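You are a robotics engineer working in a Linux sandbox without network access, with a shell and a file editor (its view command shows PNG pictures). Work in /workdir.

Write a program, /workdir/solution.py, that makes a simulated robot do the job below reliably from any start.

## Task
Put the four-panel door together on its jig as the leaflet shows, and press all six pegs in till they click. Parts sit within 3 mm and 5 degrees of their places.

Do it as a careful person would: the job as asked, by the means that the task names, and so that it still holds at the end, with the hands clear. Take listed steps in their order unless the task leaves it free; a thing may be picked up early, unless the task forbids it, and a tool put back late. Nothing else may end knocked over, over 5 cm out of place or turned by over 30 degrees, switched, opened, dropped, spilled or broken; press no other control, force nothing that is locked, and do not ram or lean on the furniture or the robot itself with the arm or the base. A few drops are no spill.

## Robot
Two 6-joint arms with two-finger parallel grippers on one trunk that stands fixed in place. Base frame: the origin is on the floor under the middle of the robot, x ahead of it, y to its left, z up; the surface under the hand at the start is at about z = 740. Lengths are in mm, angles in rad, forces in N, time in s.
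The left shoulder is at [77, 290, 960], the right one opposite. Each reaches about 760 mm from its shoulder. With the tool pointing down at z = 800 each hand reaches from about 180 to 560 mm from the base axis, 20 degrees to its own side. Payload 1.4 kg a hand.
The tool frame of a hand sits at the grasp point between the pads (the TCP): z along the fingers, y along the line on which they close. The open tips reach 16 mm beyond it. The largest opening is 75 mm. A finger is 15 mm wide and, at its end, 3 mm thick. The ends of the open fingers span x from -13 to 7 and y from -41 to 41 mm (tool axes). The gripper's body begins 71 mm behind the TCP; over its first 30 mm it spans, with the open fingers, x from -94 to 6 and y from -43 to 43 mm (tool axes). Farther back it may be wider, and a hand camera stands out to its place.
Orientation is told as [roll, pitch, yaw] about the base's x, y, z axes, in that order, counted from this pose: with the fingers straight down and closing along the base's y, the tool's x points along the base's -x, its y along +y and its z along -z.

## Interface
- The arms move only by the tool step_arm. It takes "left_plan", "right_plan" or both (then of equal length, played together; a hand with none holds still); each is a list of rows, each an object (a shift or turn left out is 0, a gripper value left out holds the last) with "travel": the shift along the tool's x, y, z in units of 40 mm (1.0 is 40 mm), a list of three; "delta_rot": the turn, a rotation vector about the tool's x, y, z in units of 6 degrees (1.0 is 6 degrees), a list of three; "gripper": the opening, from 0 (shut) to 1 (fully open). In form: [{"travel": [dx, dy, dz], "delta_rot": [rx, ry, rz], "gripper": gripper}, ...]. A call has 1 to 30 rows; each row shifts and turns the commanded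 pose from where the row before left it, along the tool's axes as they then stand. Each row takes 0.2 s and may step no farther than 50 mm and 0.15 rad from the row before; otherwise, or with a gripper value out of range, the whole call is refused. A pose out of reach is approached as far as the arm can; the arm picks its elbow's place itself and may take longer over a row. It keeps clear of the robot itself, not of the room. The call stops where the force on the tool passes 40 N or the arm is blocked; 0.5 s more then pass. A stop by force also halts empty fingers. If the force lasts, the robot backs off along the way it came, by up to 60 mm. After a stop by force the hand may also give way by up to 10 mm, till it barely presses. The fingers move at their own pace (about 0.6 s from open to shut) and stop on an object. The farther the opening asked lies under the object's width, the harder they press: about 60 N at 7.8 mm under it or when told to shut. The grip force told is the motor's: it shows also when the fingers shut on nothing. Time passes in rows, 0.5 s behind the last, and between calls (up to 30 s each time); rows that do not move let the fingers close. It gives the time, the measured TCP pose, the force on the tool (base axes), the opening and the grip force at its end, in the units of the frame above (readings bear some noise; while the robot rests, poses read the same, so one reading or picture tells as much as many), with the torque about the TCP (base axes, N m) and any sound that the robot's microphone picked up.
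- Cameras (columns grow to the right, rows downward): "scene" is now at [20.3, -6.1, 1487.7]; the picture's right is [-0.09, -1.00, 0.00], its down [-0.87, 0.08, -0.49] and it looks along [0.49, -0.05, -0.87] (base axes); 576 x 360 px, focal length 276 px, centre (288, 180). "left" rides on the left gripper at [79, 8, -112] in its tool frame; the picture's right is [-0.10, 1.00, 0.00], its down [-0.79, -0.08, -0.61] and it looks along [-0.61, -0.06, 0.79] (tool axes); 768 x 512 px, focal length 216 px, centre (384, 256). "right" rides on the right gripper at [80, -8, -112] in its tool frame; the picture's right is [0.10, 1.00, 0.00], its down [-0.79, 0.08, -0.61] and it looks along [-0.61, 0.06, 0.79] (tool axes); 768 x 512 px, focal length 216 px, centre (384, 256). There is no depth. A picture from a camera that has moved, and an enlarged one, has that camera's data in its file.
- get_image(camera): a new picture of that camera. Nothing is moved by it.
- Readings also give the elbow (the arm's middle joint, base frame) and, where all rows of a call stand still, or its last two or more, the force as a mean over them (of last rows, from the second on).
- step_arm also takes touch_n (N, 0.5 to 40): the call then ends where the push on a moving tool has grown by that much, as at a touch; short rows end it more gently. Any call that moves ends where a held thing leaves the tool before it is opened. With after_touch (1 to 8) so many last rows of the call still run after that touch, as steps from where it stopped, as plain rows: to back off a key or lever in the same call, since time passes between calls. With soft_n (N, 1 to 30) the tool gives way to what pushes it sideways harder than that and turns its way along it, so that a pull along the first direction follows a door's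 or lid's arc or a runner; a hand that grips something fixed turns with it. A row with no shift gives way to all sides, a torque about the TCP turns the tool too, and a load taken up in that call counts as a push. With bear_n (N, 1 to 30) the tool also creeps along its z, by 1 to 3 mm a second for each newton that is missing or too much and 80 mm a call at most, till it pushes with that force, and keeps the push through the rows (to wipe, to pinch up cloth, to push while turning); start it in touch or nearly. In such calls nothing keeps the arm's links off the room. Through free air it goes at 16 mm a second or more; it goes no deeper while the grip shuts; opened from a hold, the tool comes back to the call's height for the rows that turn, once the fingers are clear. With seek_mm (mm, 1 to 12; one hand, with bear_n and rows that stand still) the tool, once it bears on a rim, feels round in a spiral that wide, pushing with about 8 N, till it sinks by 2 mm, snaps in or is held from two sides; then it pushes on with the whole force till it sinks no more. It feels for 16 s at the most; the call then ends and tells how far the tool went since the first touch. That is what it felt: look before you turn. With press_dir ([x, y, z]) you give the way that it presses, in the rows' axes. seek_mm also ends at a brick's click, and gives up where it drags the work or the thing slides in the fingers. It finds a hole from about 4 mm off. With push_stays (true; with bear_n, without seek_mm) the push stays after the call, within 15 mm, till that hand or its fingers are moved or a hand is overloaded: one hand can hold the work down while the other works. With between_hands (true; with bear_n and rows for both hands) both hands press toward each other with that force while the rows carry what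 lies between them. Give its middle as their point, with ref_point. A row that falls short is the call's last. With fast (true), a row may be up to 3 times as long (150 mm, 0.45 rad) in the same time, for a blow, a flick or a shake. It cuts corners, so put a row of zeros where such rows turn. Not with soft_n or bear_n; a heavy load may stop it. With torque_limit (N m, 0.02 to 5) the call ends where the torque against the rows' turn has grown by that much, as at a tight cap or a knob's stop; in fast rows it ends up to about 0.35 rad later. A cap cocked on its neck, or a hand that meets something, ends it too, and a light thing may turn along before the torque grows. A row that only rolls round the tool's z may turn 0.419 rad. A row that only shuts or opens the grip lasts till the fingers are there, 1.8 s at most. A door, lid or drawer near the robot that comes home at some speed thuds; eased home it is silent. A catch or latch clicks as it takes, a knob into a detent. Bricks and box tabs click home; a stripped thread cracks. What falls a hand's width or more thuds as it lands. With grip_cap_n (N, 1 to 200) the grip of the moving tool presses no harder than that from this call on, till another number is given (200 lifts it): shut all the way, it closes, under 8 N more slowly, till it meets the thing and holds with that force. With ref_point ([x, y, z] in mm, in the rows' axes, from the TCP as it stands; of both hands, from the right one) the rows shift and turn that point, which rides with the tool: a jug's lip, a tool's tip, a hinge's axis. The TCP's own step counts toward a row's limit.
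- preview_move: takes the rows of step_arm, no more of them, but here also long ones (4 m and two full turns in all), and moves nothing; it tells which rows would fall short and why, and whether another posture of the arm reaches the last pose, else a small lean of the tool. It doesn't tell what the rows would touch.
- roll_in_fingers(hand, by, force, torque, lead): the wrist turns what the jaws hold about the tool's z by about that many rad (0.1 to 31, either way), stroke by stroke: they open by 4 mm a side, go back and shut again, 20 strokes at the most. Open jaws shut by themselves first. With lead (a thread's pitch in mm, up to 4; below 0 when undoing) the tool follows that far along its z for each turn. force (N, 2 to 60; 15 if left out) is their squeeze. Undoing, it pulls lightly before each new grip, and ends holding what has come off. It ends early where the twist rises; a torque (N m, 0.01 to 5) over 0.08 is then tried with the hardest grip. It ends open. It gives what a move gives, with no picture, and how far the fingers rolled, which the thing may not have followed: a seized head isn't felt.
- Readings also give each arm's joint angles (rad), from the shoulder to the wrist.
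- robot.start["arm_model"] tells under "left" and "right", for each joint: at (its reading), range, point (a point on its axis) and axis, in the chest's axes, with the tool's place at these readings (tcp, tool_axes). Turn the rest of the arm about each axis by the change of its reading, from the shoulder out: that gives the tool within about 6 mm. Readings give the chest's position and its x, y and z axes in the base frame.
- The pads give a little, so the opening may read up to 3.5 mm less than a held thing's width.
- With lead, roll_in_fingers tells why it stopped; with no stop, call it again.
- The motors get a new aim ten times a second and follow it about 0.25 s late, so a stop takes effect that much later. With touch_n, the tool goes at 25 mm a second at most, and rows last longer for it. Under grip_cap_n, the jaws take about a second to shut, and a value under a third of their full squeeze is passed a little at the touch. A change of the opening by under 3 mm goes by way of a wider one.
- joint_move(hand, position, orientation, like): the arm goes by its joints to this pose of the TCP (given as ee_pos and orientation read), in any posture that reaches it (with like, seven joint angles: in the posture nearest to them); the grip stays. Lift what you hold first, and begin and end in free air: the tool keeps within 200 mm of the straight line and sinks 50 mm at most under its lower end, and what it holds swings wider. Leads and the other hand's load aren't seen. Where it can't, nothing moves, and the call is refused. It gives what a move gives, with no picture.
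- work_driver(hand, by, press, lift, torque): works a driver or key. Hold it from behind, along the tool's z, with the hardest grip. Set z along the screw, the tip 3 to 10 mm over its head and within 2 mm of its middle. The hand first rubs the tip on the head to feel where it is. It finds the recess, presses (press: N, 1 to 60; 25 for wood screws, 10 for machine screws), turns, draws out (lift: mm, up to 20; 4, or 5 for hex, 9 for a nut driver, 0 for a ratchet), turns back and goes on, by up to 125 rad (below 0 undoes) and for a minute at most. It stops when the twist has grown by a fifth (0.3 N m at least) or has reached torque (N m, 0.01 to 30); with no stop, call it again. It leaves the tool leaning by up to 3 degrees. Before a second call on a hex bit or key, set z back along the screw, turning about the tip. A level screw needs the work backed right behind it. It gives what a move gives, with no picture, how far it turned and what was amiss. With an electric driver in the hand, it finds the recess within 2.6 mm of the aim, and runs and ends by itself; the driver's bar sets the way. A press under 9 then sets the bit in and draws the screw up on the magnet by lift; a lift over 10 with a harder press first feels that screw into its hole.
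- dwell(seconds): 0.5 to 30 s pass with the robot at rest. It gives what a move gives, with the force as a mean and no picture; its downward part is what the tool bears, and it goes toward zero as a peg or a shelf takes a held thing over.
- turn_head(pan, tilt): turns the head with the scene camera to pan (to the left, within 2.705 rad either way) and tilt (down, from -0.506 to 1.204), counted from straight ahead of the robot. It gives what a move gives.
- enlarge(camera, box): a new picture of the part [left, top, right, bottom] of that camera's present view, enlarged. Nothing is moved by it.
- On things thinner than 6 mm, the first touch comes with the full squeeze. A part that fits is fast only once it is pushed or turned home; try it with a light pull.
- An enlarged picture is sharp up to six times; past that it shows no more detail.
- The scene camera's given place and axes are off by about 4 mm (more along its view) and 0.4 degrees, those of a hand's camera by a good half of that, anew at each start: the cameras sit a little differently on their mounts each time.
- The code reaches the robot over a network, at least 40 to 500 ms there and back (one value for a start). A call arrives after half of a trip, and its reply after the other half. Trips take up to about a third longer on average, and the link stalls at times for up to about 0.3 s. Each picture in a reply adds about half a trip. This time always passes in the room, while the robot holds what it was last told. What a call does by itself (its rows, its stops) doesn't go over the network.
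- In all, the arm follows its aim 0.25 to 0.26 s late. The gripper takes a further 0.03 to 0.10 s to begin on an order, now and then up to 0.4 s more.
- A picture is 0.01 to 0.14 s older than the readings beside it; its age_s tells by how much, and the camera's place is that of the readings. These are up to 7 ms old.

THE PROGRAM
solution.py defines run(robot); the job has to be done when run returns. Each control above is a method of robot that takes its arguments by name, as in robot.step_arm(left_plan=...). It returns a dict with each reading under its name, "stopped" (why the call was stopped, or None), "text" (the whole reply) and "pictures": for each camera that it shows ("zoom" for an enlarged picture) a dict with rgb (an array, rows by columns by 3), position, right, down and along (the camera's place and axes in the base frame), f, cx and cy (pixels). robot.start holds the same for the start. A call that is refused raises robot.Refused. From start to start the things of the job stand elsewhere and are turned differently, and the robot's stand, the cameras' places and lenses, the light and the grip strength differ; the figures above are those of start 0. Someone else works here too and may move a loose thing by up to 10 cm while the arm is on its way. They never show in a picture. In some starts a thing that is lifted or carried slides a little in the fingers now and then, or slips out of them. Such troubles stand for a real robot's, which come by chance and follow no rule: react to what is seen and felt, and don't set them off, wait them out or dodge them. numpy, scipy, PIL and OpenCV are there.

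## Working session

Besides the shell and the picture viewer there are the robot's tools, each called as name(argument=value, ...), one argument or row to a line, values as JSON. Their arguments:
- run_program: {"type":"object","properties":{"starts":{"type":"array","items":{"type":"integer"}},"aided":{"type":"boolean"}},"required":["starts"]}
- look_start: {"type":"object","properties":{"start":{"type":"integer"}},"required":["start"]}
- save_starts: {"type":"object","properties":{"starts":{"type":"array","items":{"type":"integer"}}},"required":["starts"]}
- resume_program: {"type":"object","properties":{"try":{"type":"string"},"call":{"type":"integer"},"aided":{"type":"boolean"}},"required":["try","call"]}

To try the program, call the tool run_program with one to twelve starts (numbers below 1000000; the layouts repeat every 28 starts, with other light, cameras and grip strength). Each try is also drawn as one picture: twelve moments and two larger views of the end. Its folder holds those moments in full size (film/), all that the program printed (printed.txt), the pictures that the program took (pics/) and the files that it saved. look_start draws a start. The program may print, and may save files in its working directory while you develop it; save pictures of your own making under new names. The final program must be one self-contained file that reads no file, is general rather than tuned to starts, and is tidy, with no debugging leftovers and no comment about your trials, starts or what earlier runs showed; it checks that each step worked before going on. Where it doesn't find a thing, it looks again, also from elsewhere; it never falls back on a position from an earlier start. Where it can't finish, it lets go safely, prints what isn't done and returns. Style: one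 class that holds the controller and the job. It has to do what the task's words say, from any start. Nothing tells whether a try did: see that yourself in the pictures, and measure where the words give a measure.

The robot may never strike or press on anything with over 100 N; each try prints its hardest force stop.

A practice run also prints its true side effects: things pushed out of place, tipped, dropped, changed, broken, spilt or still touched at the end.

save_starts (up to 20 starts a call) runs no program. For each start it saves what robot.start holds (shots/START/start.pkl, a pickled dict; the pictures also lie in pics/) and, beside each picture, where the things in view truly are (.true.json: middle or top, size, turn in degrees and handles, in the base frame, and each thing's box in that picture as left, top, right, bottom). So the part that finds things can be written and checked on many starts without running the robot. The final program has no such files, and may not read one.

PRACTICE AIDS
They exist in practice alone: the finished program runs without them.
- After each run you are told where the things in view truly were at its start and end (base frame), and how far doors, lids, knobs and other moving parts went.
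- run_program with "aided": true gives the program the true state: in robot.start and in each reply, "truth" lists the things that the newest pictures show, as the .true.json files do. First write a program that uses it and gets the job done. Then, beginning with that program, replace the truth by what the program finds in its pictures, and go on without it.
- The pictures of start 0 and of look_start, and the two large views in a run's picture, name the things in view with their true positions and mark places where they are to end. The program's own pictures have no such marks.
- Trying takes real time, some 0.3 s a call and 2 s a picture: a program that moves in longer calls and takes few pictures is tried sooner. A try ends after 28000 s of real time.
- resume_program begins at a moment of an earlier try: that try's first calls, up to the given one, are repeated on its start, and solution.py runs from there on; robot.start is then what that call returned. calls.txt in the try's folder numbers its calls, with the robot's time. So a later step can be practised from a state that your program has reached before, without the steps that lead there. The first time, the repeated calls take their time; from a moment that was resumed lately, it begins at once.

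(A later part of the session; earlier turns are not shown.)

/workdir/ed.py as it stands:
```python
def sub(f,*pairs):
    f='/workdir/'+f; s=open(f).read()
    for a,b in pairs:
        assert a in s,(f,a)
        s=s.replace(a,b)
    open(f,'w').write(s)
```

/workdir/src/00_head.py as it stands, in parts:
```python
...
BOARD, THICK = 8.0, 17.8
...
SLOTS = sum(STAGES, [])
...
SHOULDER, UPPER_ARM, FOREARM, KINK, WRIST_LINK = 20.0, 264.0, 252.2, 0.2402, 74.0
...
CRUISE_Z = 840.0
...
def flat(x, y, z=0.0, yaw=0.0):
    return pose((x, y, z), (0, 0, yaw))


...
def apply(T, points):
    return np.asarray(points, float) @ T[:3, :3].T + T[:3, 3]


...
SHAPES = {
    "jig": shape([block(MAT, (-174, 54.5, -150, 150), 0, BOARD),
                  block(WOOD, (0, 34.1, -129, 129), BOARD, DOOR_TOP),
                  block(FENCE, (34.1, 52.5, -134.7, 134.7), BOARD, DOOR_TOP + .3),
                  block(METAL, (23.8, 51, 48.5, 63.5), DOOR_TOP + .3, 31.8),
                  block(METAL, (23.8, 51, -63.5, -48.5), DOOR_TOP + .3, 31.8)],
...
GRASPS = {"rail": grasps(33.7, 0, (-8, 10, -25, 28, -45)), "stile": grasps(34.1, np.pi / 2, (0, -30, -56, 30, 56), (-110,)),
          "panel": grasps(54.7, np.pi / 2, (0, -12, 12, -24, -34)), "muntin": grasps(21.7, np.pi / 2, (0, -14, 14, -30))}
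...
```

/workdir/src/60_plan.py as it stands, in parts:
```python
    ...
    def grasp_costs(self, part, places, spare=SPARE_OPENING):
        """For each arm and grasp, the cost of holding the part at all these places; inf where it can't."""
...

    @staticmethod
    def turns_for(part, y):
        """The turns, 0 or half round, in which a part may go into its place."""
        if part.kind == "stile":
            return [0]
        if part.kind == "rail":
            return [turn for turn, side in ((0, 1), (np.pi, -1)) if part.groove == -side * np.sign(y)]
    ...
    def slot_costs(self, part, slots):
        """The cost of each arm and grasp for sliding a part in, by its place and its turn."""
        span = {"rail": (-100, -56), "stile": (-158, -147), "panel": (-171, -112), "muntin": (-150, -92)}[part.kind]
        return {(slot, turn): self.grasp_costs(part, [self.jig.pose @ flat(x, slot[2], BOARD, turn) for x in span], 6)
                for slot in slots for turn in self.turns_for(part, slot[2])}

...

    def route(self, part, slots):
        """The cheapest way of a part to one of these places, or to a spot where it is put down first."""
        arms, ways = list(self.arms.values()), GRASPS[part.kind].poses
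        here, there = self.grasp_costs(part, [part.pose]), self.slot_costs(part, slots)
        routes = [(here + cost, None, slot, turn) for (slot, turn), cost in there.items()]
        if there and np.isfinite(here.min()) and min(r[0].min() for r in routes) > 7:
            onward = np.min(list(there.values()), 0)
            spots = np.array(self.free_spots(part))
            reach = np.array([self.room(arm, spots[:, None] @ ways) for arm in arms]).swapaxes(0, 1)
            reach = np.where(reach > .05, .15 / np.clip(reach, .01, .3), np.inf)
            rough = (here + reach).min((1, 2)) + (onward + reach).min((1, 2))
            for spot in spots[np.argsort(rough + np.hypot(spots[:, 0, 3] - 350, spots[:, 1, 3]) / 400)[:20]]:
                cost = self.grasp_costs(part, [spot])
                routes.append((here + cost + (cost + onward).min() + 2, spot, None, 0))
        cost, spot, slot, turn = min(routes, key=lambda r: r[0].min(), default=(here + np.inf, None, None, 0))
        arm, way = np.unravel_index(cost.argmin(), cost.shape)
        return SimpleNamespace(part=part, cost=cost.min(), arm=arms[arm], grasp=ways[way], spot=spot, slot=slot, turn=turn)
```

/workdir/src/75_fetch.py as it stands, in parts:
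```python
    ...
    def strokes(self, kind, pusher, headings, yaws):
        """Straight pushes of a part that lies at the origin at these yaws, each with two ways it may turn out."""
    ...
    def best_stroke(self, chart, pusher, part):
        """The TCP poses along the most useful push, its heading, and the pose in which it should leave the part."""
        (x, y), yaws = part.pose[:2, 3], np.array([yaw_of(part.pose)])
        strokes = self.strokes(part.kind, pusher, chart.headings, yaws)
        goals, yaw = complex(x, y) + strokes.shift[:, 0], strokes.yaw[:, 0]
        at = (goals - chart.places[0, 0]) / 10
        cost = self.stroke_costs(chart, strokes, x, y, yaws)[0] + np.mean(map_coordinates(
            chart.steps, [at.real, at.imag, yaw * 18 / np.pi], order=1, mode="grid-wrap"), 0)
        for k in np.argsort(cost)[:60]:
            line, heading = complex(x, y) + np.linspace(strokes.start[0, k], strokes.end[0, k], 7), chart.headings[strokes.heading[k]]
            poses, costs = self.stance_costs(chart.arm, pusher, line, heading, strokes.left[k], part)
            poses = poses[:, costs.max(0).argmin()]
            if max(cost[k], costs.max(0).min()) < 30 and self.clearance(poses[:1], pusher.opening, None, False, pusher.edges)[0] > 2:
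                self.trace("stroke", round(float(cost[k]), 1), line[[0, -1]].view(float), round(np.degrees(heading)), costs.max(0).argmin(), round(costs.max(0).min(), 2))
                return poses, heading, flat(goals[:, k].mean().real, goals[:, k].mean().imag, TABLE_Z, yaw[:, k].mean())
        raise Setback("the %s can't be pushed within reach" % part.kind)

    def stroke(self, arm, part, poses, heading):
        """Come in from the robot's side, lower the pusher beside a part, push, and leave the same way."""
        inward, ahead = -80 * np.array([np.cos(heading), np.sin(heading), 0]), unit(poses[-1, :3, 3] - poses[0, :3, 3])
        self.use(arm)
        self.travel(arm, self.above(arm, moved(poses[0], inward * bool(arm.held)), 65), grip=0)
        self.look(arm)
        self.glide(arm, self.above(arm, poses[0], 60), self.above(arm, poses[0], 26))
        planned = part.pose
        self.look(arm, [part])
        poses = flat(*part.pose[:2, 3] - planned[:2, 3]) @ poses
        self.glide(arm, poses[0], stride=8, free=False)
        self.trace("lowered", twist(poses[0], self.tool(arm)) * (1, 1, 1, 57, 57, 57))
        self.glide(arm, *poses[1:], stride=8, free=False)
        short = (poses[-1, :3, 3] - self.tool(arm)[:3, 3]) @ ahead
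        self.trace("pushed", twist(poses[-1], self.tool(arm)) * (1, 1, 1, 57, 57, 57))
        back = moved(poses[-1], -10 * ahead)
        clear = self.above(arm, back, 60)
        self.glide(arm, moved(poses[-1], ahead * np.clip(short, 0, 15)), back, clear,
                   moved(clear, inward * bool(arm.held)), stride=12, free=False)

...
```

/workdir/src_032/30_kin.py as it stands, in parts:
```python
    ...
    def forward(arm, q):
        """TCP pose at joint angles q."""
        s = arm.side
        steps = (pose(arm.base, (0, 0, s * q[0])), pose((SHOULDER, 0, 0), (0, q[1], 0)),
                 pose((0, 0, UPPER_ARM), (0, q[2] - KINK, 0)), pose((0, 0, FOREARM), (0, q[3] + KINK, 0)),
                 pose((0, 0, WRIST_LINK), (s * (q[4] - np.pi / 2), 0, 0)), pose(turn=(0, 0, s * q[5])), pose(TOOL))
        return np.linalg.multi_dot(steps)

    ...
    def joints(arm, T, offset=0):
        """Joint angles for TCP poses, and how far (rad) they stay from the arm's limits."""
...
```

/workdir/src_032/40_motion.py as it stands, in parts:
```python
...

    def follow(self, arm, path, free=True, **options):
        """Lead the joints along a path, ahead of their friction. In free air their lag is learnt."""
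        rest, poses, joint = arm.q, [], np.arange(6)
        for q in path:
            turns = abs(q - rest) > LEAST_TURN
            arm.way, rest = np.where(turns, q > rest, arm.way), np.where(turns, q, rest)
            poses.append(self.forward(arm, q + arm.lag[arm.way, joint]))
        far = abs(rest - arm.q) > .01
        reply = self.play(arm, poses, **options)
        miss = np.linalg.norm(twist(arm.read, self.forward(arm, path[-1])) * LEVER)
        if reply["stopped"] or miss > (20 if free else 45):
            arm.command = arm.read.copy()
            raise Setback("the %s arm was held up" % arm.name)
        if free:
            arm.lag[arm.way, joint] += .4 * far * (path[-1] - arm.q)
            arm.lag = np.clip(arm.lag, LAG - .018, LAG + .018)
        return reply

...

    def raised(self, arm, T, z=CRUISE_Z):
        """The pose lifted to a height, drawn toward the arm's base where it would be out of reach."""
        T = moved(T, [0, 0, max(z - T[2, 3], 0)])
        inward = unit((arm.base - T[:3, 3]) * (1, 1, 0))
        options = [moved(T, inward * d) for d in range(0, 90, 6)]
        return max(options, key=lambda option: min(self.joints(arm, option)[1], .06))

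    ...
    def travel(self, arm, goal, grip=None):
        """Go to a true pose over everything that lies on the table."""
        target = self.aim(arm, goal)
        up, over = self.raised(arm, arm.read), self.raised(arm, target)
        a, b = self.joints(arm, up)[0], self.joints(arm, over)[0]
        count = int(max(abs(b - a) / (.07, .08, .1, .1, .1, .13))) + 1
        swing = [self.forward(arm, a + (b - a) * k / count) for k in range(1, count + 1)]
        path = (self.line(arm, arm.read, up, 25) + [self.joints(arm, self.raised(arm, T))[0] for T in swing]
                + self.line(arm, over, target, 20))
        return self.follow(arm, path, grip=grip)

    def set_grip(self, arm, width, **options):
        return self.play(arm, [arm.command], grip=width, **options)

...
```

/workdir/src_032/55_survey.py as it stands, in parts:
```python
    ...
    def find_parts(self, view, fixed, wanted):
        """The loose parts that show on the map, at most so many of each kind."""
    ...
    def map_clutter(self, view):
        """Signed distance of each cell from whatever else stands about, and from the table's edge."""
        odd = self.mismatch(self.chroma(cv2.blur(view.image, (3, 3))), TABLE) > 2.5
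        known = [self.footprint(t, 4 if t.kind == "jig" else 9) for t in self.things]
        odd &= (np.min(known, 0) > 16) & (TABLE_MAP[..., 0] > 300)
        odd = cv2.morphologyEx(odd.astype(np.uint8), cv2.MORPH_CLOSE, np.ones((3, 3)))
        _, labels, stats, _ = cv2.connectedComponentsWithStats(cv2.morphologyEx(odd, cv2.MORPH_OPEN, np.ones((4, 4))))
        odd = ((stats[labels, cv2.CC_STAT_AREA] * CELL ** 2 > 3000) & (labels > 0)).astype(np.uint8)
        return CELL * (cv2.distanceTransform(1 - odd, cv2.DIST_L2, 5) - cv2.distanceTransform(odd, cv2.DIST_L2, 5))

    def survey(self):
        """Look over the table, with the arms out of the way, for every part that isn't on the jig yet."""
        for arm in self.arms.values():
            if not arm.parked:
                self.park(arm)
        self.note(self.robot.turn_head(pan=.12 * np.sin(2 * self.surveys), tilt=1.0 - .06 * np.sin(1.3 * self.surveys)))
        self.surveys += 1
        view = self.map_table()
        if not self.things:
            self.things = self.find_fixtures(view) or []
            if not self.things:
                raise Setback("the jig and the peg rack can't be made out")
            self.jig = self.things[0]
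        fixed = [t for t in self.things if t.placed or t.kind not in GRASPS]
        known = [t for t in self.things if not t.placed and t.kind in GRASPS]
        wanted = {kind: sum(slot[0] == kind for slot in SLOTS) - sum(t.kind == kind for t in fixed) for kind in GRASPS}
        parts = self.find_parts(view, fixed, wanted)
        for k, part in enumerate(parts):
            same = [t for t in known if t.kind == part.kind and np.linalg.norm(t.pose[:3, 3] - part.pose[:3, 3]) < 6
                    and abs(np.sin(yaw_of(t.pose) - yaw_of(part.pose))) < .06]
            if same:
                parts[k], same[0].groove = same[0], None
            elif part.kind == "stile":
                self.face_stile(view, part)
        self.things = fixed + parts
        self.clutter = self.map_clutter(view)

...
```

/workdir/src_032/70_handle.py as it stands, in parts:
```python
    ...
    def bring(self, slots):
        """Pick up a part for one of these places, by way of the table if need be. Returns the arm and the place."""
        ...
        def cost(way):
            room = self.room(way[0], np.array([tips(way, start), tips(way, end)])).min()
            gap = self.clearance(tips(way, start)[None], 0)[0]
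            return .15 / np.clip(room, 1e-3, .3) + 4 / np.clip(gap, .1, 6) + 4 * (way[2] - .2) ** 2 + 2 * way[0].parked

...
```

```bash
cd /workdir && cat src/70_handle.py
```

```text
    # ---------------------------------------------------------------- handling parts

    def use(self, arm):
        """Clear the way for an arm."""
        for other in self.arms.values():
            if other is not arm and not other.parked:
                self.park(other)
        arm.parked = False

    def loose(self, kind):
        return [t for t in self.things if t.kind == kind and not t.placed]

    def sight(self, arm, part, **options):
        """Look at a part that has to be in view."""
        tool = self.look(arm, [part], **options)
        if tool is None or not self.seen(part):
            raise Setback("the %s isn't where it was" % part.kind)
        return tool

    def approach(self, arm, part, place, opening, heights):
        """Come down toward a TCP pose given in a part's axes, looking at the part from each height."""
        planned = part.pose
        self.use(arm)
        self.travel(arm, self.above(arm, part.pose @ place, heights[0]), grip=opening)
        self.sight(arm, part)
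        self.glide(arm, self.above(arm, part.pose @ place, heights[1]))
        tool = self.sight(arm, part)
        if np.linalg.norm(twist(planned, part.pose) * LEVER) > 14:
            raise Setback("the %s lies differently" % part.kind)
        return tool

    def pick(self, arm, part, grasp):
        """Grip a part and measure how it sits in the fingers."""
        width = GRASPS[part.kind].width
        self.approach(arm, part, grasp, width + SPARE_OPENING, (65, 22))
        self.glide(arm, part.pose @ grasp, stride=10)
        self.settle(arm, part.pose @ grasp, 1.5, 3)
        self.set_grip(arm, 0, grip_cap_n=20)
        tool = self.look(arm, [part])
        if tool is None or not -4.5 < arm.width - width < 2.5:
            raise Setback("the fingers missed the %s" % part.kind)
        arm.held, part.rides, arm.grasp = part, True, inv(tool) @ part.pose

    def let_go(self, arm, level, spare):
        """Open the fingers from a part that rests at this height, and rise."""
        part, tool = arm.held, self.tool(arm)
        T = tool @ arm.grasp
        self.set_grip(arm, arm.width + spare)
        part.pose, part.rides, arm.held = flat(*T[:2, 3], level, yaw_of(T)), False, None
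        self.glide(arm, self.above(arm, tool, 30), stride=10, free=False)

    def put_down(self, arm, spot):
        part = arm.held
        self.travel(arm, self.above(arm, spot @ inv(arm.grasp), 25))
        self.look(arm)
        self.glide(arm, moved(spot, [0, 0, -2]) @ inv(arm.grasp), stride=8, free=False)
        self.let_go(arm, spot[2, 3], SPARE_OPENING)
        self.look(arm, [part])

    def bring(self, slots):
        """Pick up a part for one of these places, by way of the table if need be. Returns the arm and the place."""
        kind = slots[0][0]
        for _ in range(9):
            costs = [(self.grasp_costs(part, [part.pose]).min(), part) for part in self.loose(kind)]
            handy = [part for cost, part in sorted(costs, key=lambda pair: pair[0]) if np.isfinite(cost)]
            far = [part for cost, part in costs if not np.isfinite(cost)]
            if kind == "rail" and handy and handy[0].groove is None:
                self.inspect(handy[0])
                continue
            routes = (self.route(part, slots) for part in handy)
            route = next((route for route in routes if np.isfinite(route.cost)), None)
            if route is None and not far:
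                raise Setback("no fitting %s can be found and gripped" % kind)
            if route is None:
                self.fetch(min(far, key=lambda part: part.pose[0, 3]))
                continue
            self.trace("route", route.slot, route.cost, route.arm.name, route.part.pose[:2, 3], route.grasp[:3, 3], route.grasp[:3, 2],
                       route.spot is not None and (route.spot[:2, 3], yaw_of(route.spot)))
            arm, part = route.arm, route.part
            self.pick(arm, part, route.grasp)
            if route.spot is None:
                arm.grasp = arm.grasp @ flat(0, 0, 0, route.turn)
                part.groove = part.groove and part.groove * round(np.cos(route.turn))
                return arm, route.slot
            self.put_down(arm, route.spot)
        raise Setback("the %s can't be gripped the right way" % kind)

    def held_at(self, arm, lead, x, y, yaw=0, z=-2):
        """The TCP's pose with the point lead ahead of the held part's middle at (x, y) on the jig; yaw in degrees."""
        return self.jig.pose @ flat(x, y, BOARD + z, np.radians(yaw)) @ flat(-lead, 0) @ inv(arm.grasp)

    def on_jig(self, part, point=(0, 0, 0)):
        return apply(inv(self.jig.pose) @ part.pose, point)

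    def rails(self):
        """The rails on the jig, from right to left."""
        return sorted((t for t in self.things if t.kind == "rail" and t.placed), key=lambda t: self.on_jig(t)[1])

    def stile(self):
        return next(t for t in self.things if t.kind == "stile")

    def enter_rail(self, arm, slot):
        """Put one corner of the tenon into the mortise, bring it to that side, then straighten and push."""
        part, (_, home, y) = arm.held, slot

        def goal(x, aside, yaw=0, z=-2):
            return self.held_at(arm, RAIL_END, x, y + aside, yaw, z)

        self.travel(arm, goal(-24, 3, 8, 28))
        self.look(arm)
        for low in (-2, -4, -2, -6):
            self.glide(arm, goal(-22, 3, 8, 7))
            self.look(arm)
            self.glide(arm, goal(-17, 3, 8, low - 3), stride=5, free=False)
            self.glide(arm, goal(8, 3, 8, low), stride=4, free=False)
            self.glide(arm, goal(8, -6, 8, low), goal(12, -5, 2, low), goal(18, -3), goal(27, 0), stride=3, free=False)
            self.look(arm, learn=False)
            self.trace("rail", part)
            if self.on_jig(part)[0] > home - 2:
                self.glide(arm, goal(22, 0, -np.sign(y), -1), stride=3, free=False)
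                self.let_go(arm, TABLE_Z + BOARD, 12)
                return
            self.glide(arm, goal(-15, 0, 0, 0), stride=6, free=False)
        raise Setback("the rail's tenon doesn't go in")

    def enter_between_rails(self, arm, slot):
        """Lead a panel or muntin in between the rails' tenons, outer corner first, and on into the grooves."""
        part, side = arm.held, int(np.sign(slot[2]))
        lead, rails = 27.3 if part.kind == "panel" else 4.6, [self.rails()[k] for k in (1, 1 + side)]

        def goal(x, y, yaw=0, z=0):
            return self.held_at(arm, lead, x, y, -side * yaw, z)

        self.travel(arm, goal(-146, slot[2], 6, 28))
        self.look(arm, rails)
        for low in (0, -2, -4, -6):
            self.glide(arm, goal(-145, slot[2], 6, 7))
            self.look(arm, rails)
            inner, outer = (self.on_jig(rail, (-RAIL_END, 0, 0)) for rail in rails)
            play = side * (outer[1] - inner[1]) - 2 * (TENON_SIDE + TONGUE_SIDE)
            first = outer[1] - side * (TENON_SIDE + TONGUE_SIDE + max(3, play / 2))
            middle = inner[1] + side * (TENON_SIDE + TONGUE_SIDE + max(2, play / 2))
            x = max(inner[0], outer[0])
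            self.trace("play", inner, outer, play)
            self.glide(arm, goal(x - 11, first, 6, low - 1.5), stride=5, free=False)
            self.glide(arm, goal(x + 1, first, 6, low), goal(x + 1, middle + side, 6, low), goal(x + 10, middle, 0, low - 1.5),
                       goal(-84, (2 * middle + slot[2]) / 3, 0, low - 1.5), stride=3, free=False)
            self.look(arm, rails, learn=False)
            self.trace("entered", part, *rails)
            if self.on_jig(part, (lead, 0, 0))[0] > -98:
                self.let_go(arm, TABLE_Z + BOARD, 8)
                return
            self.glide(arm, goal(-143, middle, 0, 0), stride=6, free=False)
        raise Setback("the %s doesn't go in between the rails" % part.kind)

    def enter_stile(self, arm, slot):
        """Lead the stile aslant onto the three tenons, one after the other. Each that is in follows it sideways."""
        part, rails = arm.held, self.rails()
        side = 1 if inv(arm.grasp)[1, 3] > 0 else -1
        tips = [self.on_jig(rail, (-RAIL_END, 0, 0)) for rail in rails]

        def goal(k, depth, aside, slant, z=-.5):
            T = flat(tips[k + 1][0] + depth, tips[k + 1][1] + aside, BOARD + z, side * np.radians(slant))
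            return self.jig.pose @ T @ flat(-17, -k * RAIL_PITCH) @ inv(arm.grasp)

        def mortise(k):
            return self.on_jig(part, (17, k * RAIL_PITCH, 0)) - tips[k + 1]

        self.travel(arm, goal(-side, -8, 0, 4, 25))
        self.look(arm)
        self.glide(arm, goal(-side, -6, 0, 4, 6))
        self.look(arm)
        self.glide(arm, goal(-side, -6, 0, 4, -1.5), stride=5, free=False)
        for k, slant, deep, last in ((-side, 4, 11.5, 4), (0, 3.6, 10.5, 3.2), (side, 2.4, 11.5, 0)):
            offset = 0
            for aside in (0, 0, .8, -.8, 0, 1.6, -1.6, .8, -.8, 2.4, -2.4):
                for _ in range(4):
                    self.glide(arm, goal(k, 3.5, aside + offset, slant), stride=2, free=False)
                    self.look(arm, learn=False)
                    miss = mortise(k)[1] - aside
                    self.trace("  at", k, aside, offset, mortise(k), part)
                    if abs(miss) < .5:
                        break
                    offset -= .8 * miss
                self.glide(arm, goal(k, deep, aside + offset, last), stride=2, free=False)
                self.look(arm, learn=False)
                self.trace("tapped", k, mortise(k), part)
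                if mortise(k)[0] > 7.6:
                    break
            else:
                raise Setback("the stile doesn't go onto the tenons")
        self.let_go(arm, TABLE_Z + BOARD, 6)

    def overlook(self, targets, x=-95, y=0):
        """Look at things on the jig from above a point of it; from elsewhere too if they don't show."""
        ways = [(arm, self.jig.pose @ grasp_pose(x, y, yaw, tilt, 70), abs(yaw) + 2 * abs(tilt - .2) + 3 * arm.parked)
                for arm in self.arms.values() for yaw in (0, -.5, .5) for tilt in (.2, .4, .6)]
        ways.sort(key=lambda way: way[2] + .15 / np.clip(self.room(*way[:2]), 1e-3, .3))
        for arm, goal, _ in ways[:3]:
            self.use(arm)
            self.travel(arm, goal, grip=75)
            if self.look(arm, targets) is not None and all(self.seen(t) for t in targets):
                return
        raise Setback("the door can't be made out")

    def push(self, start, end, targets, missing=None):
        """Move the shut fingertips over the board from start to end, both on the jig, and lift them again.

        With missing, a function that tells how far the work has yet to go, they creep on till it is there.
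        """
        start, end = np.array(start, float), np.array(end, float)
        ahead = unit(end - start)
        ways = [(arm, np.arctan2(ahead[1], ahead[0]) + turn, tilt) for arm in self.arms.values()
                for turn in (np.pi / 2, -np.pi / 2) for tilt in np.arange(-.3, .65, .1)]

        def tips(way, at, z=0):
            T = grasp_pose(0, 0, *way[1:], 4 + z)
            return self.jig.pose @ moved(T, np.r_[at - apply(T, (0, 0, 12))[:2], BOARD])

        def cost(way):
            room = self.room(way[0], np.array([tips(way, start), tips(way, end)])).min()
            gap = self.clearance(tips(way, start)[None], 0)[0]
            return .15 / np.clip(room, 1e-3, .3) + 4 / np.clip(gap, .1, 6) + 4 * (way[2] - .2) ** 2 + 2 * way[0].parked

        way = min(ways, key=cost)
        arm = way[0]
        self.trace("push", arm.name, way[1:], cost(way))
        self.use(arm)
        self.travel(arm, tips(way, start, 22), grip=0)
        self.look(arm, targets)
        self.glide(arm, tips(way, start), stride=10)
        self.glide(arm, tips(way, end), stride=4, free=False)
        for _ in range(10 if missing else 0):
            self.look(arm, targets, learn=False)
            self.trace("creep", end, missing(), *targets)
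            if missing() < .4 or not all(self.seen(t) for t in targets):
                break
            end = end + ahead * np.clip(.7 * missing(), .8, 1.5)
            self.glide(arm, tips(way, end), free=False)
        self.glide(arm, tips(way, end - 12 * ahead), tips(way, end - 12 * ahead, 35), stride=10, free=False)
        return arm

    def seat(self, part):
        """Push a part along the jig till it sits in its place."""
        _, home, y = part.placed
        rear = SHAPES[part.kind].corners[:, 0].max() + 3
        spots = (-90, 90) if part.kind == "stile" else (0,)
        for extra in (8, 12, 16, 22, None):
            backs = [self.on_jig(part, (0, spot, 0)) for spot in spots]
            short = [home - back[0] for back in backs]
            if max(short) < (1 if part.kind in ("stile", "rail") else 2):
                return
            if extra is None:
                raise Setback("the %s doesn't go home" % part.kind)
            x, aside, _ = backs[np.argmax(short)] if min(short) < 1 else self.on_jig(part)
            before = part.pose
            arm = self.push((x - rear - 8, aside), (home - rear + extra, aside), [part])
            for part.pose in (self.jig.pose @ flat(home, y, BOARD), before):
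                if self.look(arm, [part] + self.rails()) is not None and self.seen(part):
                    break
            else:
                self.overlook([part], home, y)
            self.trace("pushed", part, *self.rails())

    def close_rails(self):
        """Push the end rails in against the panels, so that the three tenons stand as the stile's mortises do."""
        rails = self.rails()
        self.overlook(rails)
        for side in (1, -1):
            rail = rails[1 + side]
            splay = side * (self.on_jig(rail, (-RAIL_END, 0, 0)) - self.on_jig(rails[1], (-RAIL_END, 0, 0)))[1] - RAIL_PITCH
            self.trace("splay", side, splay, *rails)
            if splay > 1.5:
                self.push((-98, self.on_jig(rail, (-42, 0, 0))[1] + side * 28), (-98, side * (RAIL_PITCH + 16.6)), [rail])
                self.overlook(rails)

    def square(self, within):
        """Push the loose stile along itself till the door is square within so many mm."""
        stile = self.stile()
        for _ in range(4):
            self.overlook([stile], -110)
            x, y, _ = self.on_jig(stile)
            self.trace("square", stile)
            if abs(y) < within:
                return
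            side = np.sign(y)
            self.push((x, y + side * 141), (x, y + side * 133), [stile], lambda: side * self.on_jig(stile)[1])
        if abs(y) > 2:
            raise Setback("the door stays out of square")
```

```bash
cd /workdir && cat src/80_pegs.py src/85_job.py exp/dev.py exp/full.py build.py t22.py
```

```text
    # ---------------------------------------------------------------- pegs

    def peg_stances(self, arm, point, peg):
        """For each tilt of the fingers, the least cost of holding the peg at a point, and the heading for it."""
        headings = np.arctan2(*(point - arm.base)[1::-1]) + np.arange(-1, 1.1, .25)
        poses = np.array([flat(*point, yaw) @ peg_grasp(tilt) for tilt in PEG_TILTS for yaw in headings])
        room = np.minimum(self.room(arm, poses), self.room(arm, flat(0, 0, 22) @ poses))
        gap = self.clearance(poses, 22, peg)
        cost = np.where((room > .04) & (gap > 1), .15 / np.clip(room, .01, .3) + 2 / np.clip(gap, 1, 6), np.inf)
        cost = cost.reshape(len(PEG_TILTS), -1) + (headings - headings.mean()) ** 2
        return cost.min(1), headings[cost.argmin(1)]

    def peg_route(self, mouth):
        """The best arm, peg and grasp for a hole, with the headings at the peg and at the hole."""
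        routes = []
        begun = [peg for peg in self.loose("peg") if np.linalg.norm(peg.pose[:2, 3] - mouth[:2]) < 8]
        for arm in self.arms.values():
            there, leave = self.peg_stances(arm, mouth - (0, 0, HOLE_DEPTH), begun[0] if begun else None)
            for peg in begun or self.loose("peg"):
                here, take = self.peg_stances(arm, peg.pose[:3, 3], peg)
                cost = here + there + 4 * (PEG_TILTS - .25) ** 2 + .2 * arm.parked - arm.side * peg.pose[0, 3] / 1000
                k = cost.argmin()
                routes.append((cost[k], arm, peg, peg_grasp(PEG_TILTS[k]), take[k], leave[k]))
        if not routes or not np.isfinite(min(r[0] for r in routes)):
            raise Setback("no peg can be brought to the hole")
        return min(routes, key=lambda r: r[0])[1:]

    def draw_peg(self, arm, peg, grasp, heading):
        """Grip a standing peg and pull lightly. Returns whether it came out."""
        def goal():
            return flat(*peg.pose[:3, 3], heading) @ grasp

        self.use(arm)
        self.travel(arm, self.above(arm, goal(), 50), grip=22)
        self.sight(arm, peg)
        self.glide(arm, self.above(arm, goal(), 18))
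        self.sight(arm, peg, around=apply(peg.pose, (0, 0, 22)))
        self.glide(arm, goal(), stride=6)
        self.settle(arm, goal(), 1.8, 6)
        self.set_grip(arm, 0, grip_cap_n=45)
        tool = self.look(arm)
        if tool is None or not 4 < arm.width < 9:
            raise Setback("the fingers missed the peg")
        arm.held, peg.rides, arm.grasp = peg, True, inv(tool) @ flat(*peg.pose[:3, 3], heading)
        self.trace("peg grasp", inv(arm.grasp)[:3, 3] - grasp[:3, 3], arm.width)
        self.glide(arm, self.above(arm, tool, 22), stride=4, free=False)
        self.trace("peg drawn", self.tool(arm)[2, 3] - tool[2, 3], arm.force)
        return self.tool(arm)[2, 3] > tool[2, 3] + 9

    def mouth(self, hole):
        """The middle of a hole's rim."""
        if hole[1] > 0:
            return apply(self.jig.pose, (*hole[1:], DOOR_TOP))
        return apply(self.stile().pose, (17 - HOLE_INSET, hole[2], THICK))

    def sink_peg(self, arm, hole, heading):
        """Feel the held peg into a hole and press it down. Returns whether it clicked."""
        peg, clicks = arm.held, self.clicks

        def goal(x, y, z):
            return flat(*self.mouth(hole), heading) @ flat(x, y, z) @ inv(arm.grasp)

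        self.use(arm)
        self.travel(arm, goal(0, 0, 20))
        self.sight(arm, peg, around=self.mouth(hole) + (0, 0, 22), zoom=4)
        self.trace("peg grasp", arm.grasp[:3, 3], arm.grasp[:3, 2], arm.width)
        for x, y in ((0, 0), (-1, 0), (-2.5, 0), (2.5, 0), (0, 2), (0, -2), (-5, 0), (5, 0)):
            self.glide(arm, goal(x, y, 5), stride=5, free=False)
            self.look(arm, [self.stile()] * (hole[1] < 0), around=self.mouth(hole))
            self.settle(arm, goal(x, y, 4), 1, 2)
            self.glide(arm, goal(x, y, -HOLE_DEPTH), stride=2.5, free=False)
            self.look(arm, learn=False)
            self.trace("peg at", x, y, peg.pose[:3, 3] - self.mouth(hole), arm.force, self.stile())
            if peg.pose[2, 3] < self.mouth(hole)[2] - 3.5:
                break
        else:
            raise Setback("the peg doesn't find its hole")
        for force in (8, 12, 16, 20, 24):
            if self.clicks == clicks:
                self.press(arm, force)
                self.trace("pressed", force, arm.force)
        return self.clicks > clicks

    def set_peg(self, hole):
        """Bring a peg to a hole and press it till it clicks. One that stays silent is tried with a pull."""
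        for _ in range(4):
            arm = next((arm for arm in self.arms.values() if arm.held), None)
            loose = True
            if arm is None:
                arm, peg, grasp, take, arm.heading = self.peg_route(self.mouth(hole))
                self.trace("peg route", arm.name, peg.pose[:3, 3], grasp[:3, 2], take, arm.heading)
                in_door = np.linalg.norm(peg.pose[:2, 3] - self.mouth(hole)[:2]) < 8
                loose = self.draw_peg(arm, peg, grasp, take) or not in_door
            fast = not loose or self.sink_peg(arm, hole, arm.heading)
            peg = arm.held
            self.play(arm, [arm.read])
            self.set_grip(arm, 18)
            peg.pose, peg.rides, arm.held = flat(*self.mouth(hole) - (0, 0, HOLE_DEPTH)), False, None
            peg.placed = hole if fast else None
            self.glide(arm, self.above(arm, self.tool(arm), 25), stride=6, free=False)
            if fast:
                return
            self.trace("NO CLICK")
        raise Setback("the peg doesn't click")

    # ---------------------------------------------------------------- the job

    def release(self, arm):
        """Put down what a hand still holds, or open it where it is, and lift it clear."""
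        part = arm.held
        if part and arm.width < 2.5:
            self.things = [t for t in self.things if t is not part]
            part = arm.held = None
        if part is None:
            self.set_grip(arm, min(arm.width + 10, 75))
            return self.glide(arm, self.above(arm, self.tool(arm), 30), stride=10, free=False)
        part.pose = self.tool(arm) @ arm.grasp
        x, y, z = self.on_jig(part)
        if part.kind != "peg" and z < BOARD + 12 and -175 < x < 0 and abs(y) < 150:
            clear = {"rail": -100, "stile": -160, "panel": -171, "muntin": -150}[part.kind]
            self.glide(arm, moved(self.tool(arm), self.jig.pose[:3, 0] * min(clear - x, 0)), stride=5, free=False)
        spots = np.array(self.free_spots(part))
        cost = .15 / np.clip(self.room(arm, spots @ inv(arm.grasp)), 1e-3, .3) + np.hypot(spots[:, 0, 3] - 350, spots[:, 1, 3]) / 200
        cost += 20 * (self.clearance(spots @ inv(arm.grasp), arm.width + SPARE_OPENING, part, False) < 3)
        self.put_down(arm, spots[cost.argmin()])

    def persist(self, step, *arguments):
        """Do a step. After each setback, free the hands, look over the table anew and try again."""
        for attempt in range(7):
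            try:
                if attempt:
                    for arm in self.arms.values():
                        if not arm.parked and not (arm.held and arm.held.kind == "peg" and arm.width > 2.5):
                            self.release(arm)
                    if self.things:
                        self.survey()
                return step(*arguments)
            except Setback as setback:
                self.trace("SETBACK", setback)
                reason = str(setback)
                print("Setback:", reason)
        raise Setback(reason)

    def find_bearings(self, arm):
        """Find out how a hand truly stands, by looks at the jig."""
        self.use(arm)
        found = 0
        for x, y, height in ((-110, 90, 100), (-150, 150, 70), (-160, 60, 130), (-120, 130, 150), (-140, 100, 60)):
            self.travel(arm, self.jig.pose @ grasp_pose(x, -y * arm.side, 0, .4, height))
            found += self.look(arm) is not None
            if found == 2:
                return
        raise Setback("the %s hand's camera doesn't find the jig" % arm.name)

    def add_part(self, slots):
        """Bring a part to one of these places and lead it in."""
        arm, slot = self.bring(slots)
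        part = arm.held
        {"rail": self.enter_rail, "stile": self.enter_stile}.get(part.kind, self.enter_between_rails)(arm, slot)
        part.placed = slot
        if part.kind == "rail":
            self.look(arm, [part])
        return part

    def empty(self, places):
        return [place for place in places if not any(t.placed == place for t in self.things)]

    def assemble(self):
        for arm in self.arms.values():
            self.persist(self.calibrate, arm)
        self.persist(self.survey)
        for arm in self.arms.values():
            self.persist(self.find_bearings, arm)
        for stage in STAGES:
            if stage[0][0] == "stile":
                self.persist(self.close_rails)
            while self.empty(stage):
                self.trace("=====", stage[0][0])
                self.persist(self.seat, self.persist(self.add_part, self.empty(stage)))
        self.persist(self.square, 1.5)
        for hole in self.empty(HOLES):
            self.trace("=====", hole)
            self.persist(self.set_peg, hole)
        self.persist(self.square, 1.2)

    def run(self):
        try:
            self.assemble()
            print("The door is together and pegged.")
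        except (Setback, self.robot.Refused) as reason:
            print("Stopped: %s. Not in place: %s." % (reason, ", ".join(place[0] for place in self.empty(SLOTS + HOLES)) or "none"))
        for arm in self.arms.values():
            for step in [self.release] * bool(arm.held) + [self.park] * (not arm.parked):
                try:
                    step(arm)
                except (Setback, self.robot.Refused) as reason:
                    print("The %s hand isn't clear: %s." % (arm.name, reason))
import pickle,os,time,sys,json
np.set_printoptions(precision=1,suppress=True,linewidth=200)
class Proxy:
    def __init__(s,r,n=0): s._r=r; s.n=n; s.start=r.start; s.Refused=r.Refused; s.t=0
    def __getattr__(s,k):
        f=getattr(s._r,k)
        def g(**kw):
            s.n+=1; r=f(**kw)
            if r.get("time_s"): s.t=r["time_s"]
            if r.get("stopped"): LOG("STOPPED",r["stopped"])
            i=r["text"].find("heard")
            if i>=0: LOG("SOUND",r["text"][i:i+120].replace("\n"," | "),r.get("heard"))
            s.last=r
            return r
        return g
C=None; DUMP=False
def LOG(*a):
    with open("log.txt","a") as f: print(f"[{C.robot.n if C else 0}]",*a,file=f)
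def P6(T,ref=None):
    if ref is not None: T=inv(ref)@T
    e=Rotation.from_matrix(T[:3,:3]).as_euler("xyz",degrees=True)
    return "(%.1f %.1f %.1f | %.1f %.1f %.1f)"%(*T[:3,3],*e)
def draw(p,res,s=1):
    im=np.clip(255*(p['rgb'][:,:,::-1]/255.)**.8,0,255).astype(np.uint8)
    im=cv2.resize(im,None,fx=s,fy=s,interpolation=cv2.INTER_CUBIC)
    for e in res.edges:
        if e.picture is p:
            for u,tr,er in zip(e.pixel,e.trust,e.error):
                c=(0,255,0) if tr>.2 and abs(er)<2.5*e.noise else (0,0,255) if tr>.2 else (255,128,0)
                cv2.circle(im,(int(u[0]*s*16-8),int(u[1]*s*16-8)),12,c,-1,cv2.LINE_AA,4)
    return im
def trace(self,what,*a):
    if what=="look":
        arm,pics,res,near,worked,d=a
        LOG("look",arm.name,"ok" if worked else "FAIL",d[:3],np.degrees(d[3:])," ".join(f"{t.kind[:2]}{'*' if t.rides else ''}:{t.found}/{t.shown}" for t in near if t.shown>9))
        if DUMP: pickle.dump(([{k:v for k,v in p.items() if k!='image'} for p in pics],self.gains[arm.name],res.camera,near,arm.mount,arm.width),open(f'l{self.robot.n:04d}.pkl','wb'))
        for k,p in enumerate(pics): cv2.imwrite(f"v{self.robot.n:04d}_{k}.jpg",draw(p,res),[1,85])
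    else: LOG(what,*[x.kind[:2]+P6(x.pose,self.jig.pose) if hasattr(x,'kind') else x for x in a])
DoorAssembly.trace=trace
_play=DoorAssembly.play
def play(self,arm,poses,grip=None,**o):
    r=_play(self,arm,poses,grip,**o)
    with open("joints.txt","a") as f: print(self.robot.n,arm.side,int(bool(r["stopped"])),*np.r_[self.joints(arm,arm.command)[0],arm.q,arm.force,r[arm.name+"_moment"],np.delete(r[arm.name+"_joint angles"],2)].round(5).tolist(),file=f)
    return r
DoorAssembly.play=play
def checkpoint(c,name):
    r=c.robot; st={k:v for k,v in c.__dict__.items() if k!="robot"}
    pickle.dump((r.n,r.start,st),open(f"cp_{name}.pkl","wb")); LOG("checkpoint",name,"t=%.0f"%r.t)
def begin(robot,resume=None):
    global C
    if resume and robot.start["time_s"]>1:
        n,start,st=pickle.load(open(resume,"rb")); c=DoorAssembly.__new__(DoorAssembly); c.__dict__.update(st)
        c.robot=Proxy(robot,n); c.robot.start=start; C=c; return c,True
    C=c=DoorAssembly(Proxy(robot)); return c,False
def true_world(c):
    s=int(os.getcwd().split("start")[-1].split("_")[0])%28; T={}
    for cam in ('scene','left','right'):
        for t in json.load(open(f'/workdir/shots/{s}/pics/000_{cam}.true.json'))['things']: T[(t['name'],tuple(t['centre']))]=t
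    tr=list(T.values()); pg=min([t for t in tr if 'peg' in t['name']],key=lambda t:t['centre'][0])['centre']
    c.jig=thing('jig',flat(pg[0]+151,pg[1]+194,740)); c.things=[c.jig,thing('rack',flat(pg[0]+90,pg[1],740),RESTING)]
    c.things+=[thing('peg',flat(pg[0]+36*k,pg[1],744),RESTING*(1,1,0,0,0,0)) for k in range(6)]
    for t in tr:
        kind={'end rail':'rail','lock rail':'rail','short muntin':'muntin','raised panel':'panel','loose door stile':'stile'}.get(t['name'])
        if kind:
            o=thing(kind,flat(*t['centre'][:2],740,np.radians(t['yaw'])+(-np.pi/2 if kind=='rail' else np.pi/2)),RESTING); o.name=t['name']; o.groove=int(o.name=='end rail'); c.things.append(o)
def grasp_at(x,y,yaw,tilt,clear=3):
    z=clear+16*np.cos(tilt)+max(6.5*np.sin(tilt),-5*np.sin(tilt))
    return flat(x,y,z,yaw)@pose(turn=(0,-tilt,0))@DOWN
_persist=DoorAssembly.persist
def persist(self,step,*a):
    r=_persist(self,step,*a)
    if step.__name__ in("seat","set_peg","find_bearings","square"):
        self.cp=getattr(self,"cp",0)+1; checkpoint(self,"%02d"%self.cp); LOG("cpu %.0f wall %.0f"%(time.process_time(),time.time()-T0))
    return r
DoorAssembly.persist=persist
T0=time.time()
def run(robot):
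    c,res=begin(robot,RESUME)
    c.run()
RESUME=None; DUMP=False
import sys,glob
s="".join(open(f).read()+("\n\n" if '00_' in f else "") for f in sorted(glob.glob('src/[0-8]*.py')))
tail=open('exp/dev.py').read()+open(sys.argv[1]).read() if len(sys.argv)>1 else open('src/90_run.py').read()
open('solution.py','w').write(s.rstrip('\n')+"\n\n\n"+tail)
compile(open('solution.py').read(),'solution.py','exec')
import sys; sys.path.insert(0,'.')
from tools import *
import types,time,glob
src=open('src/00_head.py').read()+"\n\n"+"".join(open(f).read() for f in sorted(glob.glob('src/[1-8]*.py')))
exec(src)
np.set_printoptions(precision=1,suppress=True,linewidth=200)
def controller(s):
    f=[f for f in sorted(glob.glob('runs/03[123]_start*/cp_01.pkl')) if int(f.split('start')[1].split('/')[0])%28==s%28]
    if not f: return None
    n,start,st=pickle.load(open(f[0],'rb'))
    c=DoorAssembly(SimpleNamespace(start=start)); c.trace=lambda *a:None
    for k in('things','jig','clutter'): setattr(c,k,st[k])
    return c
if __name__=='__main__':
  rng=np.random.default_rng(0)
  for s in map(int,sys.argv[1:]):
    c=controller(s)
    if c is None: continue
    for kind in('rail','panel','panel','muntin','panel','stile'):
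      for _ in range({'rail':3,'panel':1,'muntin':2,'stile':1}[kind]+(kind=='panel' and not c.loose('muntin'))):
            p=min(c.loose(kind),key=lambda t:(c.grasp_costs(t,[t.pose]).min(),t.pose[0,3]))
            if not np.isfinite(c.grasp_costs(p,[p.pose]).min()):
                tr=[]; c.trace=lambda *a:tr.append(a[1:]); t0=time.time(); ch=c.best_chart(p); t1=time.time()-t0; charts=list(tr)
                path=[(*p.pose[:2,3].round().tolist(),round(np.degrees(yaw_of(p.pose))))]
                pu=c.pusher(kind,GRASPS['stile'].poses[-1] if ch.rake else None)
                try:
                    for k in range(16):
                        _,h,T=c.best_stroke(ch,pu,p); d=twist(p.pose,T); m=np.linalg.norm(d[:2])+30*abs(d[5])
                        p.pose=moved(T,np.r_[rng.normal(size=2)*m*.08,0,0,0,rng.normal()*m*.003]); path.append((*p.pose[:2,3].round().tolist(),round(np.degrees(yaw_of(p.pose)))))
                        if c.grasp_costs(p,[p.pose]).min()<4.5+k/2: break
                    else: path.append('LIMIT')
                except Setback as e: path.append('FAIL')
                print(s,kind,'%.0fs'%t1,charts,len(path)-1,path[0],path[-2:] if isinstance(path[-1],str) else path[-1],flush=True)
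            c.things=[t for t in c.things if t is not p]
```

```bash
cd /workdir && (timeout 570 python3 t22.py 0 5 7 9 11 > tmp/t22a.txt 2>&1 &) ; timeout 570 python3 t22.py 14 17 19 27 1 3 23 > tmp/t22b.txt 2>&1; sleep 5; cat tmp/t22a.txt tmp/t22b.txt
```

```text
0 muntin 42s [('right', False, 21.7), ('left', True, 11.2), ('right', True, 7.2)] 3 (696.0, -37.0, 32) (657.0, -258.0, 88)
5 panel 30s [('left', True, 32.0), ('right', True, 7.9)] 3 (740.0, -102.0, 176) (646.0, -249.0, 134)
7 muntin 52s [('left', False, 30.0), ('right', False, 30.0), ('left', True, 7.8), ('right', True, 7.4)] 2 (685.0, 0.0, 170) (699.0, -185.0, 130)
7 panel 12s [('right', False, 1.2)] 1 (592.0, -424.0, 155) (607.0, -435.0, 123)
9 muntin 41s [('right', False, 6.5), ('left', True, 7.2), ('right', True, 5.5)] 1 (675.0, -37.0, 134) (670.0, -87.0, 98)
11 rail 11s [('left', False, 3.5)] 2 (688.0, 380.0, 90) (627.0, 506.0, 45)
11 panel 12s [('right', False, 1.4)] 1 (660.0, -337.0, 21) (660.0, -361.0, 63)
14 panel 34s [('left', True, 33.0), ('right', True, 10.4)] 17 (720.0, -43.0, 10) [(720.0, -43.0, 10), 'LIMIT']
17 muntin 32s [('left', True, 10.2), ('right', True, 6.9)] 3 (725.0, -72.0, 12) (665.0, -166.0, 78)
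19 rail 10s [('left', False, 1.6)] 1 (569.0, 600.0, 127) (544.0, 528.0, 161)
19 muntin 45s [('left', False, 6.5), ('left', True, 5.1), ('right', True, 16.1)] 1 (714.0, 130.0, 81) (707.0, 137.0, 91)
27 muntin 14s [('right', True, 7.9)] 3 (760.0, -223.0, 160) (681.0, -213.0, 100)
27 panel 10s [('right', False, 1.5)] 1 (565.0, -632.0, 138) (591.0, -611.0, 111)
1 muntin 10s [('right', False, 3.6)] 4 (670.0, -61.0, 170) (669.0, -52.0, 123)
1 panel 11s [('right', False, 1.5)] 1 (655.0, -534.0, 118) (649.0, -518.0, 88)
3 muntin 36s [('right', False, 11.6), ('left', True, 8.9), ('right', True, 5.3)] 17 (700.0, -66.0, 22) [(700.0, -66.0, 22), 'LIMIT']
23 panel 10s [('right', False, 1.5)] 1 (642.0, -468.0, 175) (628.0, -493.0, -138)
```

View /workdir/start0/pics/000_scene.png

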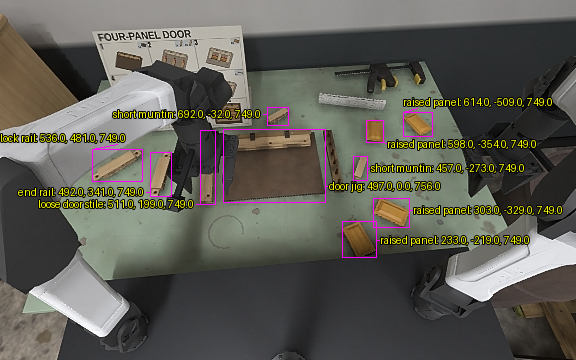

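```bash
cd /workdir && cat > /tmp/e.py <<'EOF'
from ed import sub
sub('src/75_fetch.py',
("""            chart.steps, [at.real, at.imag, yaw * 18 / np.pi], order=1, mode="grid-wrap"), 0)
""","""            chart.steps, [at.real, at.imag, yaw * 18 / np.pi], order=1, mode="grid-wrap"), 0)
        cost[(abs(strokes.shift[:, 0]) + 30 * abs(yaw - yaws)).mean(0) < 10] = np.inf
"""),
("inward, ahead = -80 *","inward, ahead = -140 *"))
sub('src/60_plan.py',
("""        return {(slot, turn): self.grasp_costs(part, [self.jig.pose @ flat(x, slot[2], BOARD, turn) for x in span], 6)
""","""        unfit = np.where(GRASPS[part.kind].rakes, np.inf, 0)
        return {(slot, turn): unfit + self.grasp_costs(part, [self.jig.pose @ flat(x, slot[2], BOARD, turn) for x in span], 6)
"""),
("""    def route(self, part, slots):
        \"\"\"The cheapest way of a part to one of these places, or to a spot where it is put down first.\"\"\"
        arms, ways = list(self.arms.values()), GRASPS[part.kind].poses
        here, there = self.grasp_costs(part, [part.pose]), self.slot_costs(part, slots)
""","""    def route(self, part, there):
        \"\"\"The cheapest way of a part to a place, given the costs there, or to a spot where it is put down first.\"\"\"
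        arms, ways = list(self.arms.values()), GRASPS[part.kind].poses
        here = self.grasp_costs(part, [part.pose])
"""))
sub('src/70_handle.py',
("""    def bring(self, slots):
        \"\"\"Pick up a part for one of these places, by way of the table if need be. Returns the arm and the place.\"\"\"
        kind = slots[0][0]
""","""    def bring(self, kind, uses):
        \"\"\"Pick up a part, by way of the table if need be. Returns the arm and the place that the part is for.

        uses tells for a part what each arm and grasp costs at each place.
        \"\"\"
"""),
("self.route(part, slots) for","self.route(part, uses(part)) for"),
("self.set_grip(arm, 0, grip_cap_n=20)","self.set_grip(arm, 0, grip_cap_n=60 if np.linalg.norm(grasp[:2, 3]) > 100 else 20)"))
sub('src/85_job.py',("self.bring(slots)","self.bring(slots[0][0], lambda part: self.slot_costs(part, slots))"))
sub('src/55_survey.py',
("""        fixed = [t for t in self.things if t.placed or t.kind not in GRASPS]
        known = [t for t in self.things if not t.placed and t.kind in GRASPS]
        wanted = {kind: sum(slot[0] == kind for slot in SLOTS) - sum(t.kind == kind for t in fixed) for kind in GRASPS}
        parts = self.find_parts(view, fixed, wanted)
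""","""        fixed = [t for t in self.things if t.placed or t.rides or t.kind not in GRASPS]
        known = [t for t in self.things if not t.placed and not t.rides and t.kind in GRASPS]
        wanted = {kind: sum(slot[0] == kind for slot in SLOTS) - sum(t.kind == kind for t in fixed) for kind in GRASPS}
        parts = self.find_parts(view, [t for t in fixed if not t.rides], wanted)
"""),
("""4 if t.kind == "jig" else 9) for t in self.things]""","""4 if t.kind == "jig" else 9) for t in self.things if not t.rides]"""))
sub('src/40_motion.py',
("""    def raised(self, arm, T, z=CRUISE_Z):
        \"\"\"The pose lifted to a height, drawn toward the arm's base where it would be out of reach.\"\"\"
""","""    def cruising(self, arm, T):
        \"\"\"The pose lifted till the hand and what it holds pass over everything on the table.\"\"\"
        hangs = T[2, 3] - apply(T @ arm.grasp, SHAPES[arm.held.kind].corners)[:, 2].min() if arm.held else 0
        return self.raised(arm, T, CRUISE_Z + max(hangs - 25, 0))

    def raised(self, arm, T, z):
        \"\"\"The pose lifted to a height, drawn toward the arm's base where it would be out of reach.\"\"\"
"""),
("self.raised(arm, arm.read), self.raised(arm, target)","self.cruising(arm, arm.read), self.cruising(arm, target)"),
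("self.joints(arm, self.raised(arm, T))[0] for T in swing","self.joints(arm, self.cruising(arm, T))[0] for T in swing"),
("""    def follow(self, arm, path, free=True, **options):""",
"""    @staticmethod
    def burden(q):
        \"\"\"How much the joints' lag is scaled in a posture: the shoulder's grows as the arm reaches out.\"\"\"
        return np.array([1, max(np.sin(np.cumsum(q[1:4]) - (0, KINK, 0)) @ (.88, .5, .13), .5), 1, 1, 1, 1])

    def follow(self, arm, path, free=True, **options):"""),
("poses.append(self.forward(arm, q + arm.lag[arm.way, joint]))","poses.append(self.forward(arm, q + arm.lag[arm.way, joint] * self.burden(q)))"),
("""        if reply["stopped"] or miss > (20 if free else 45):""","""        if reply["stopped"] or miss > 45:"""),
("""        if free:
            arm.lag[arm.way, joint] += .4 * far * (path[-1] - arm.q)
""","""        if free and miss < 20:
            arm.lag[arm.way, joint] += .4 * far * (path[-1] - arm.q) / self.burden(arm.q)
"""))
EOF
python3 /tmp/e.py; grep -n "self.raised" src/*.py; (timeout 500 python3 t22.py 14 > tmp/t22a.txt 2>&1 &) ; timeout 500 python3 t22.py 3 0 > tmp/t22b.txt 2>&1; sleep 5; cat tmp/t22a.txt tmp/t22b.txt; cat t25.py; ls -d runs/032_* runs/031_*
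```

```text
src/40_motion.py:113:        return self.raised(arm, T, CRUISE_Z + max(hangs - 25, 0))
src/40_motion.py:125:        return moved(goal, self.raised(arm, read, read[2, 3] + height)[:3, 3] - read[:3, 3])
14 panel 31s [('left', True, 33.0), ('right', True, 10.4)] 3 (720.0, -43.0, 10) [(704.0, -26.0, 9), 'FAIL']
3 muntin 35s [('right', False, 11.6), ('left', True, 8.9), ('right', True, 5.3)] 3 (700.0, -66.0, 22) (692.0, -132.0, 88)
0 muntin 26s [('right', False, 21.7), ('left', True, 11.2), ('right', True, 7.2)] 2 (696.0, -37.0, 32) (692.0, -128.0, 77)
import sys
from vt import *
np.set_printoptions(precision=1,suppress=True,linewidth=200)
d,a,b=sys.argv[1],int(sys.argv[2]),int(sys.argv[3])
for r in np.loadtxt(d+'/joints.txt'):
    if a<=r[0]<=b:
        arm=mkarm('right' if r[1]>0 else 'left'); C=V.forward(arm,r[3:9]); R=V.forward(arm,r[9:15])
        print(int(r[0]),'cmd',C[:3,3],'read',R[:3,3],'dq',(r[3:9]-r[9:15])*1e3,'F',r[15:18])
runs/031_start34
runs/031_start36
runs/031_start52
runs/031_start54
runs/032_start56
runs/032_start57
runs/032_start58
runs/032_start59
runs/032_start60
runs/032_start61
runs/032_start63
runs/032_start65
runs/032_start66
runs/032_start69
runs/032_start75
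runs/032_start83
```

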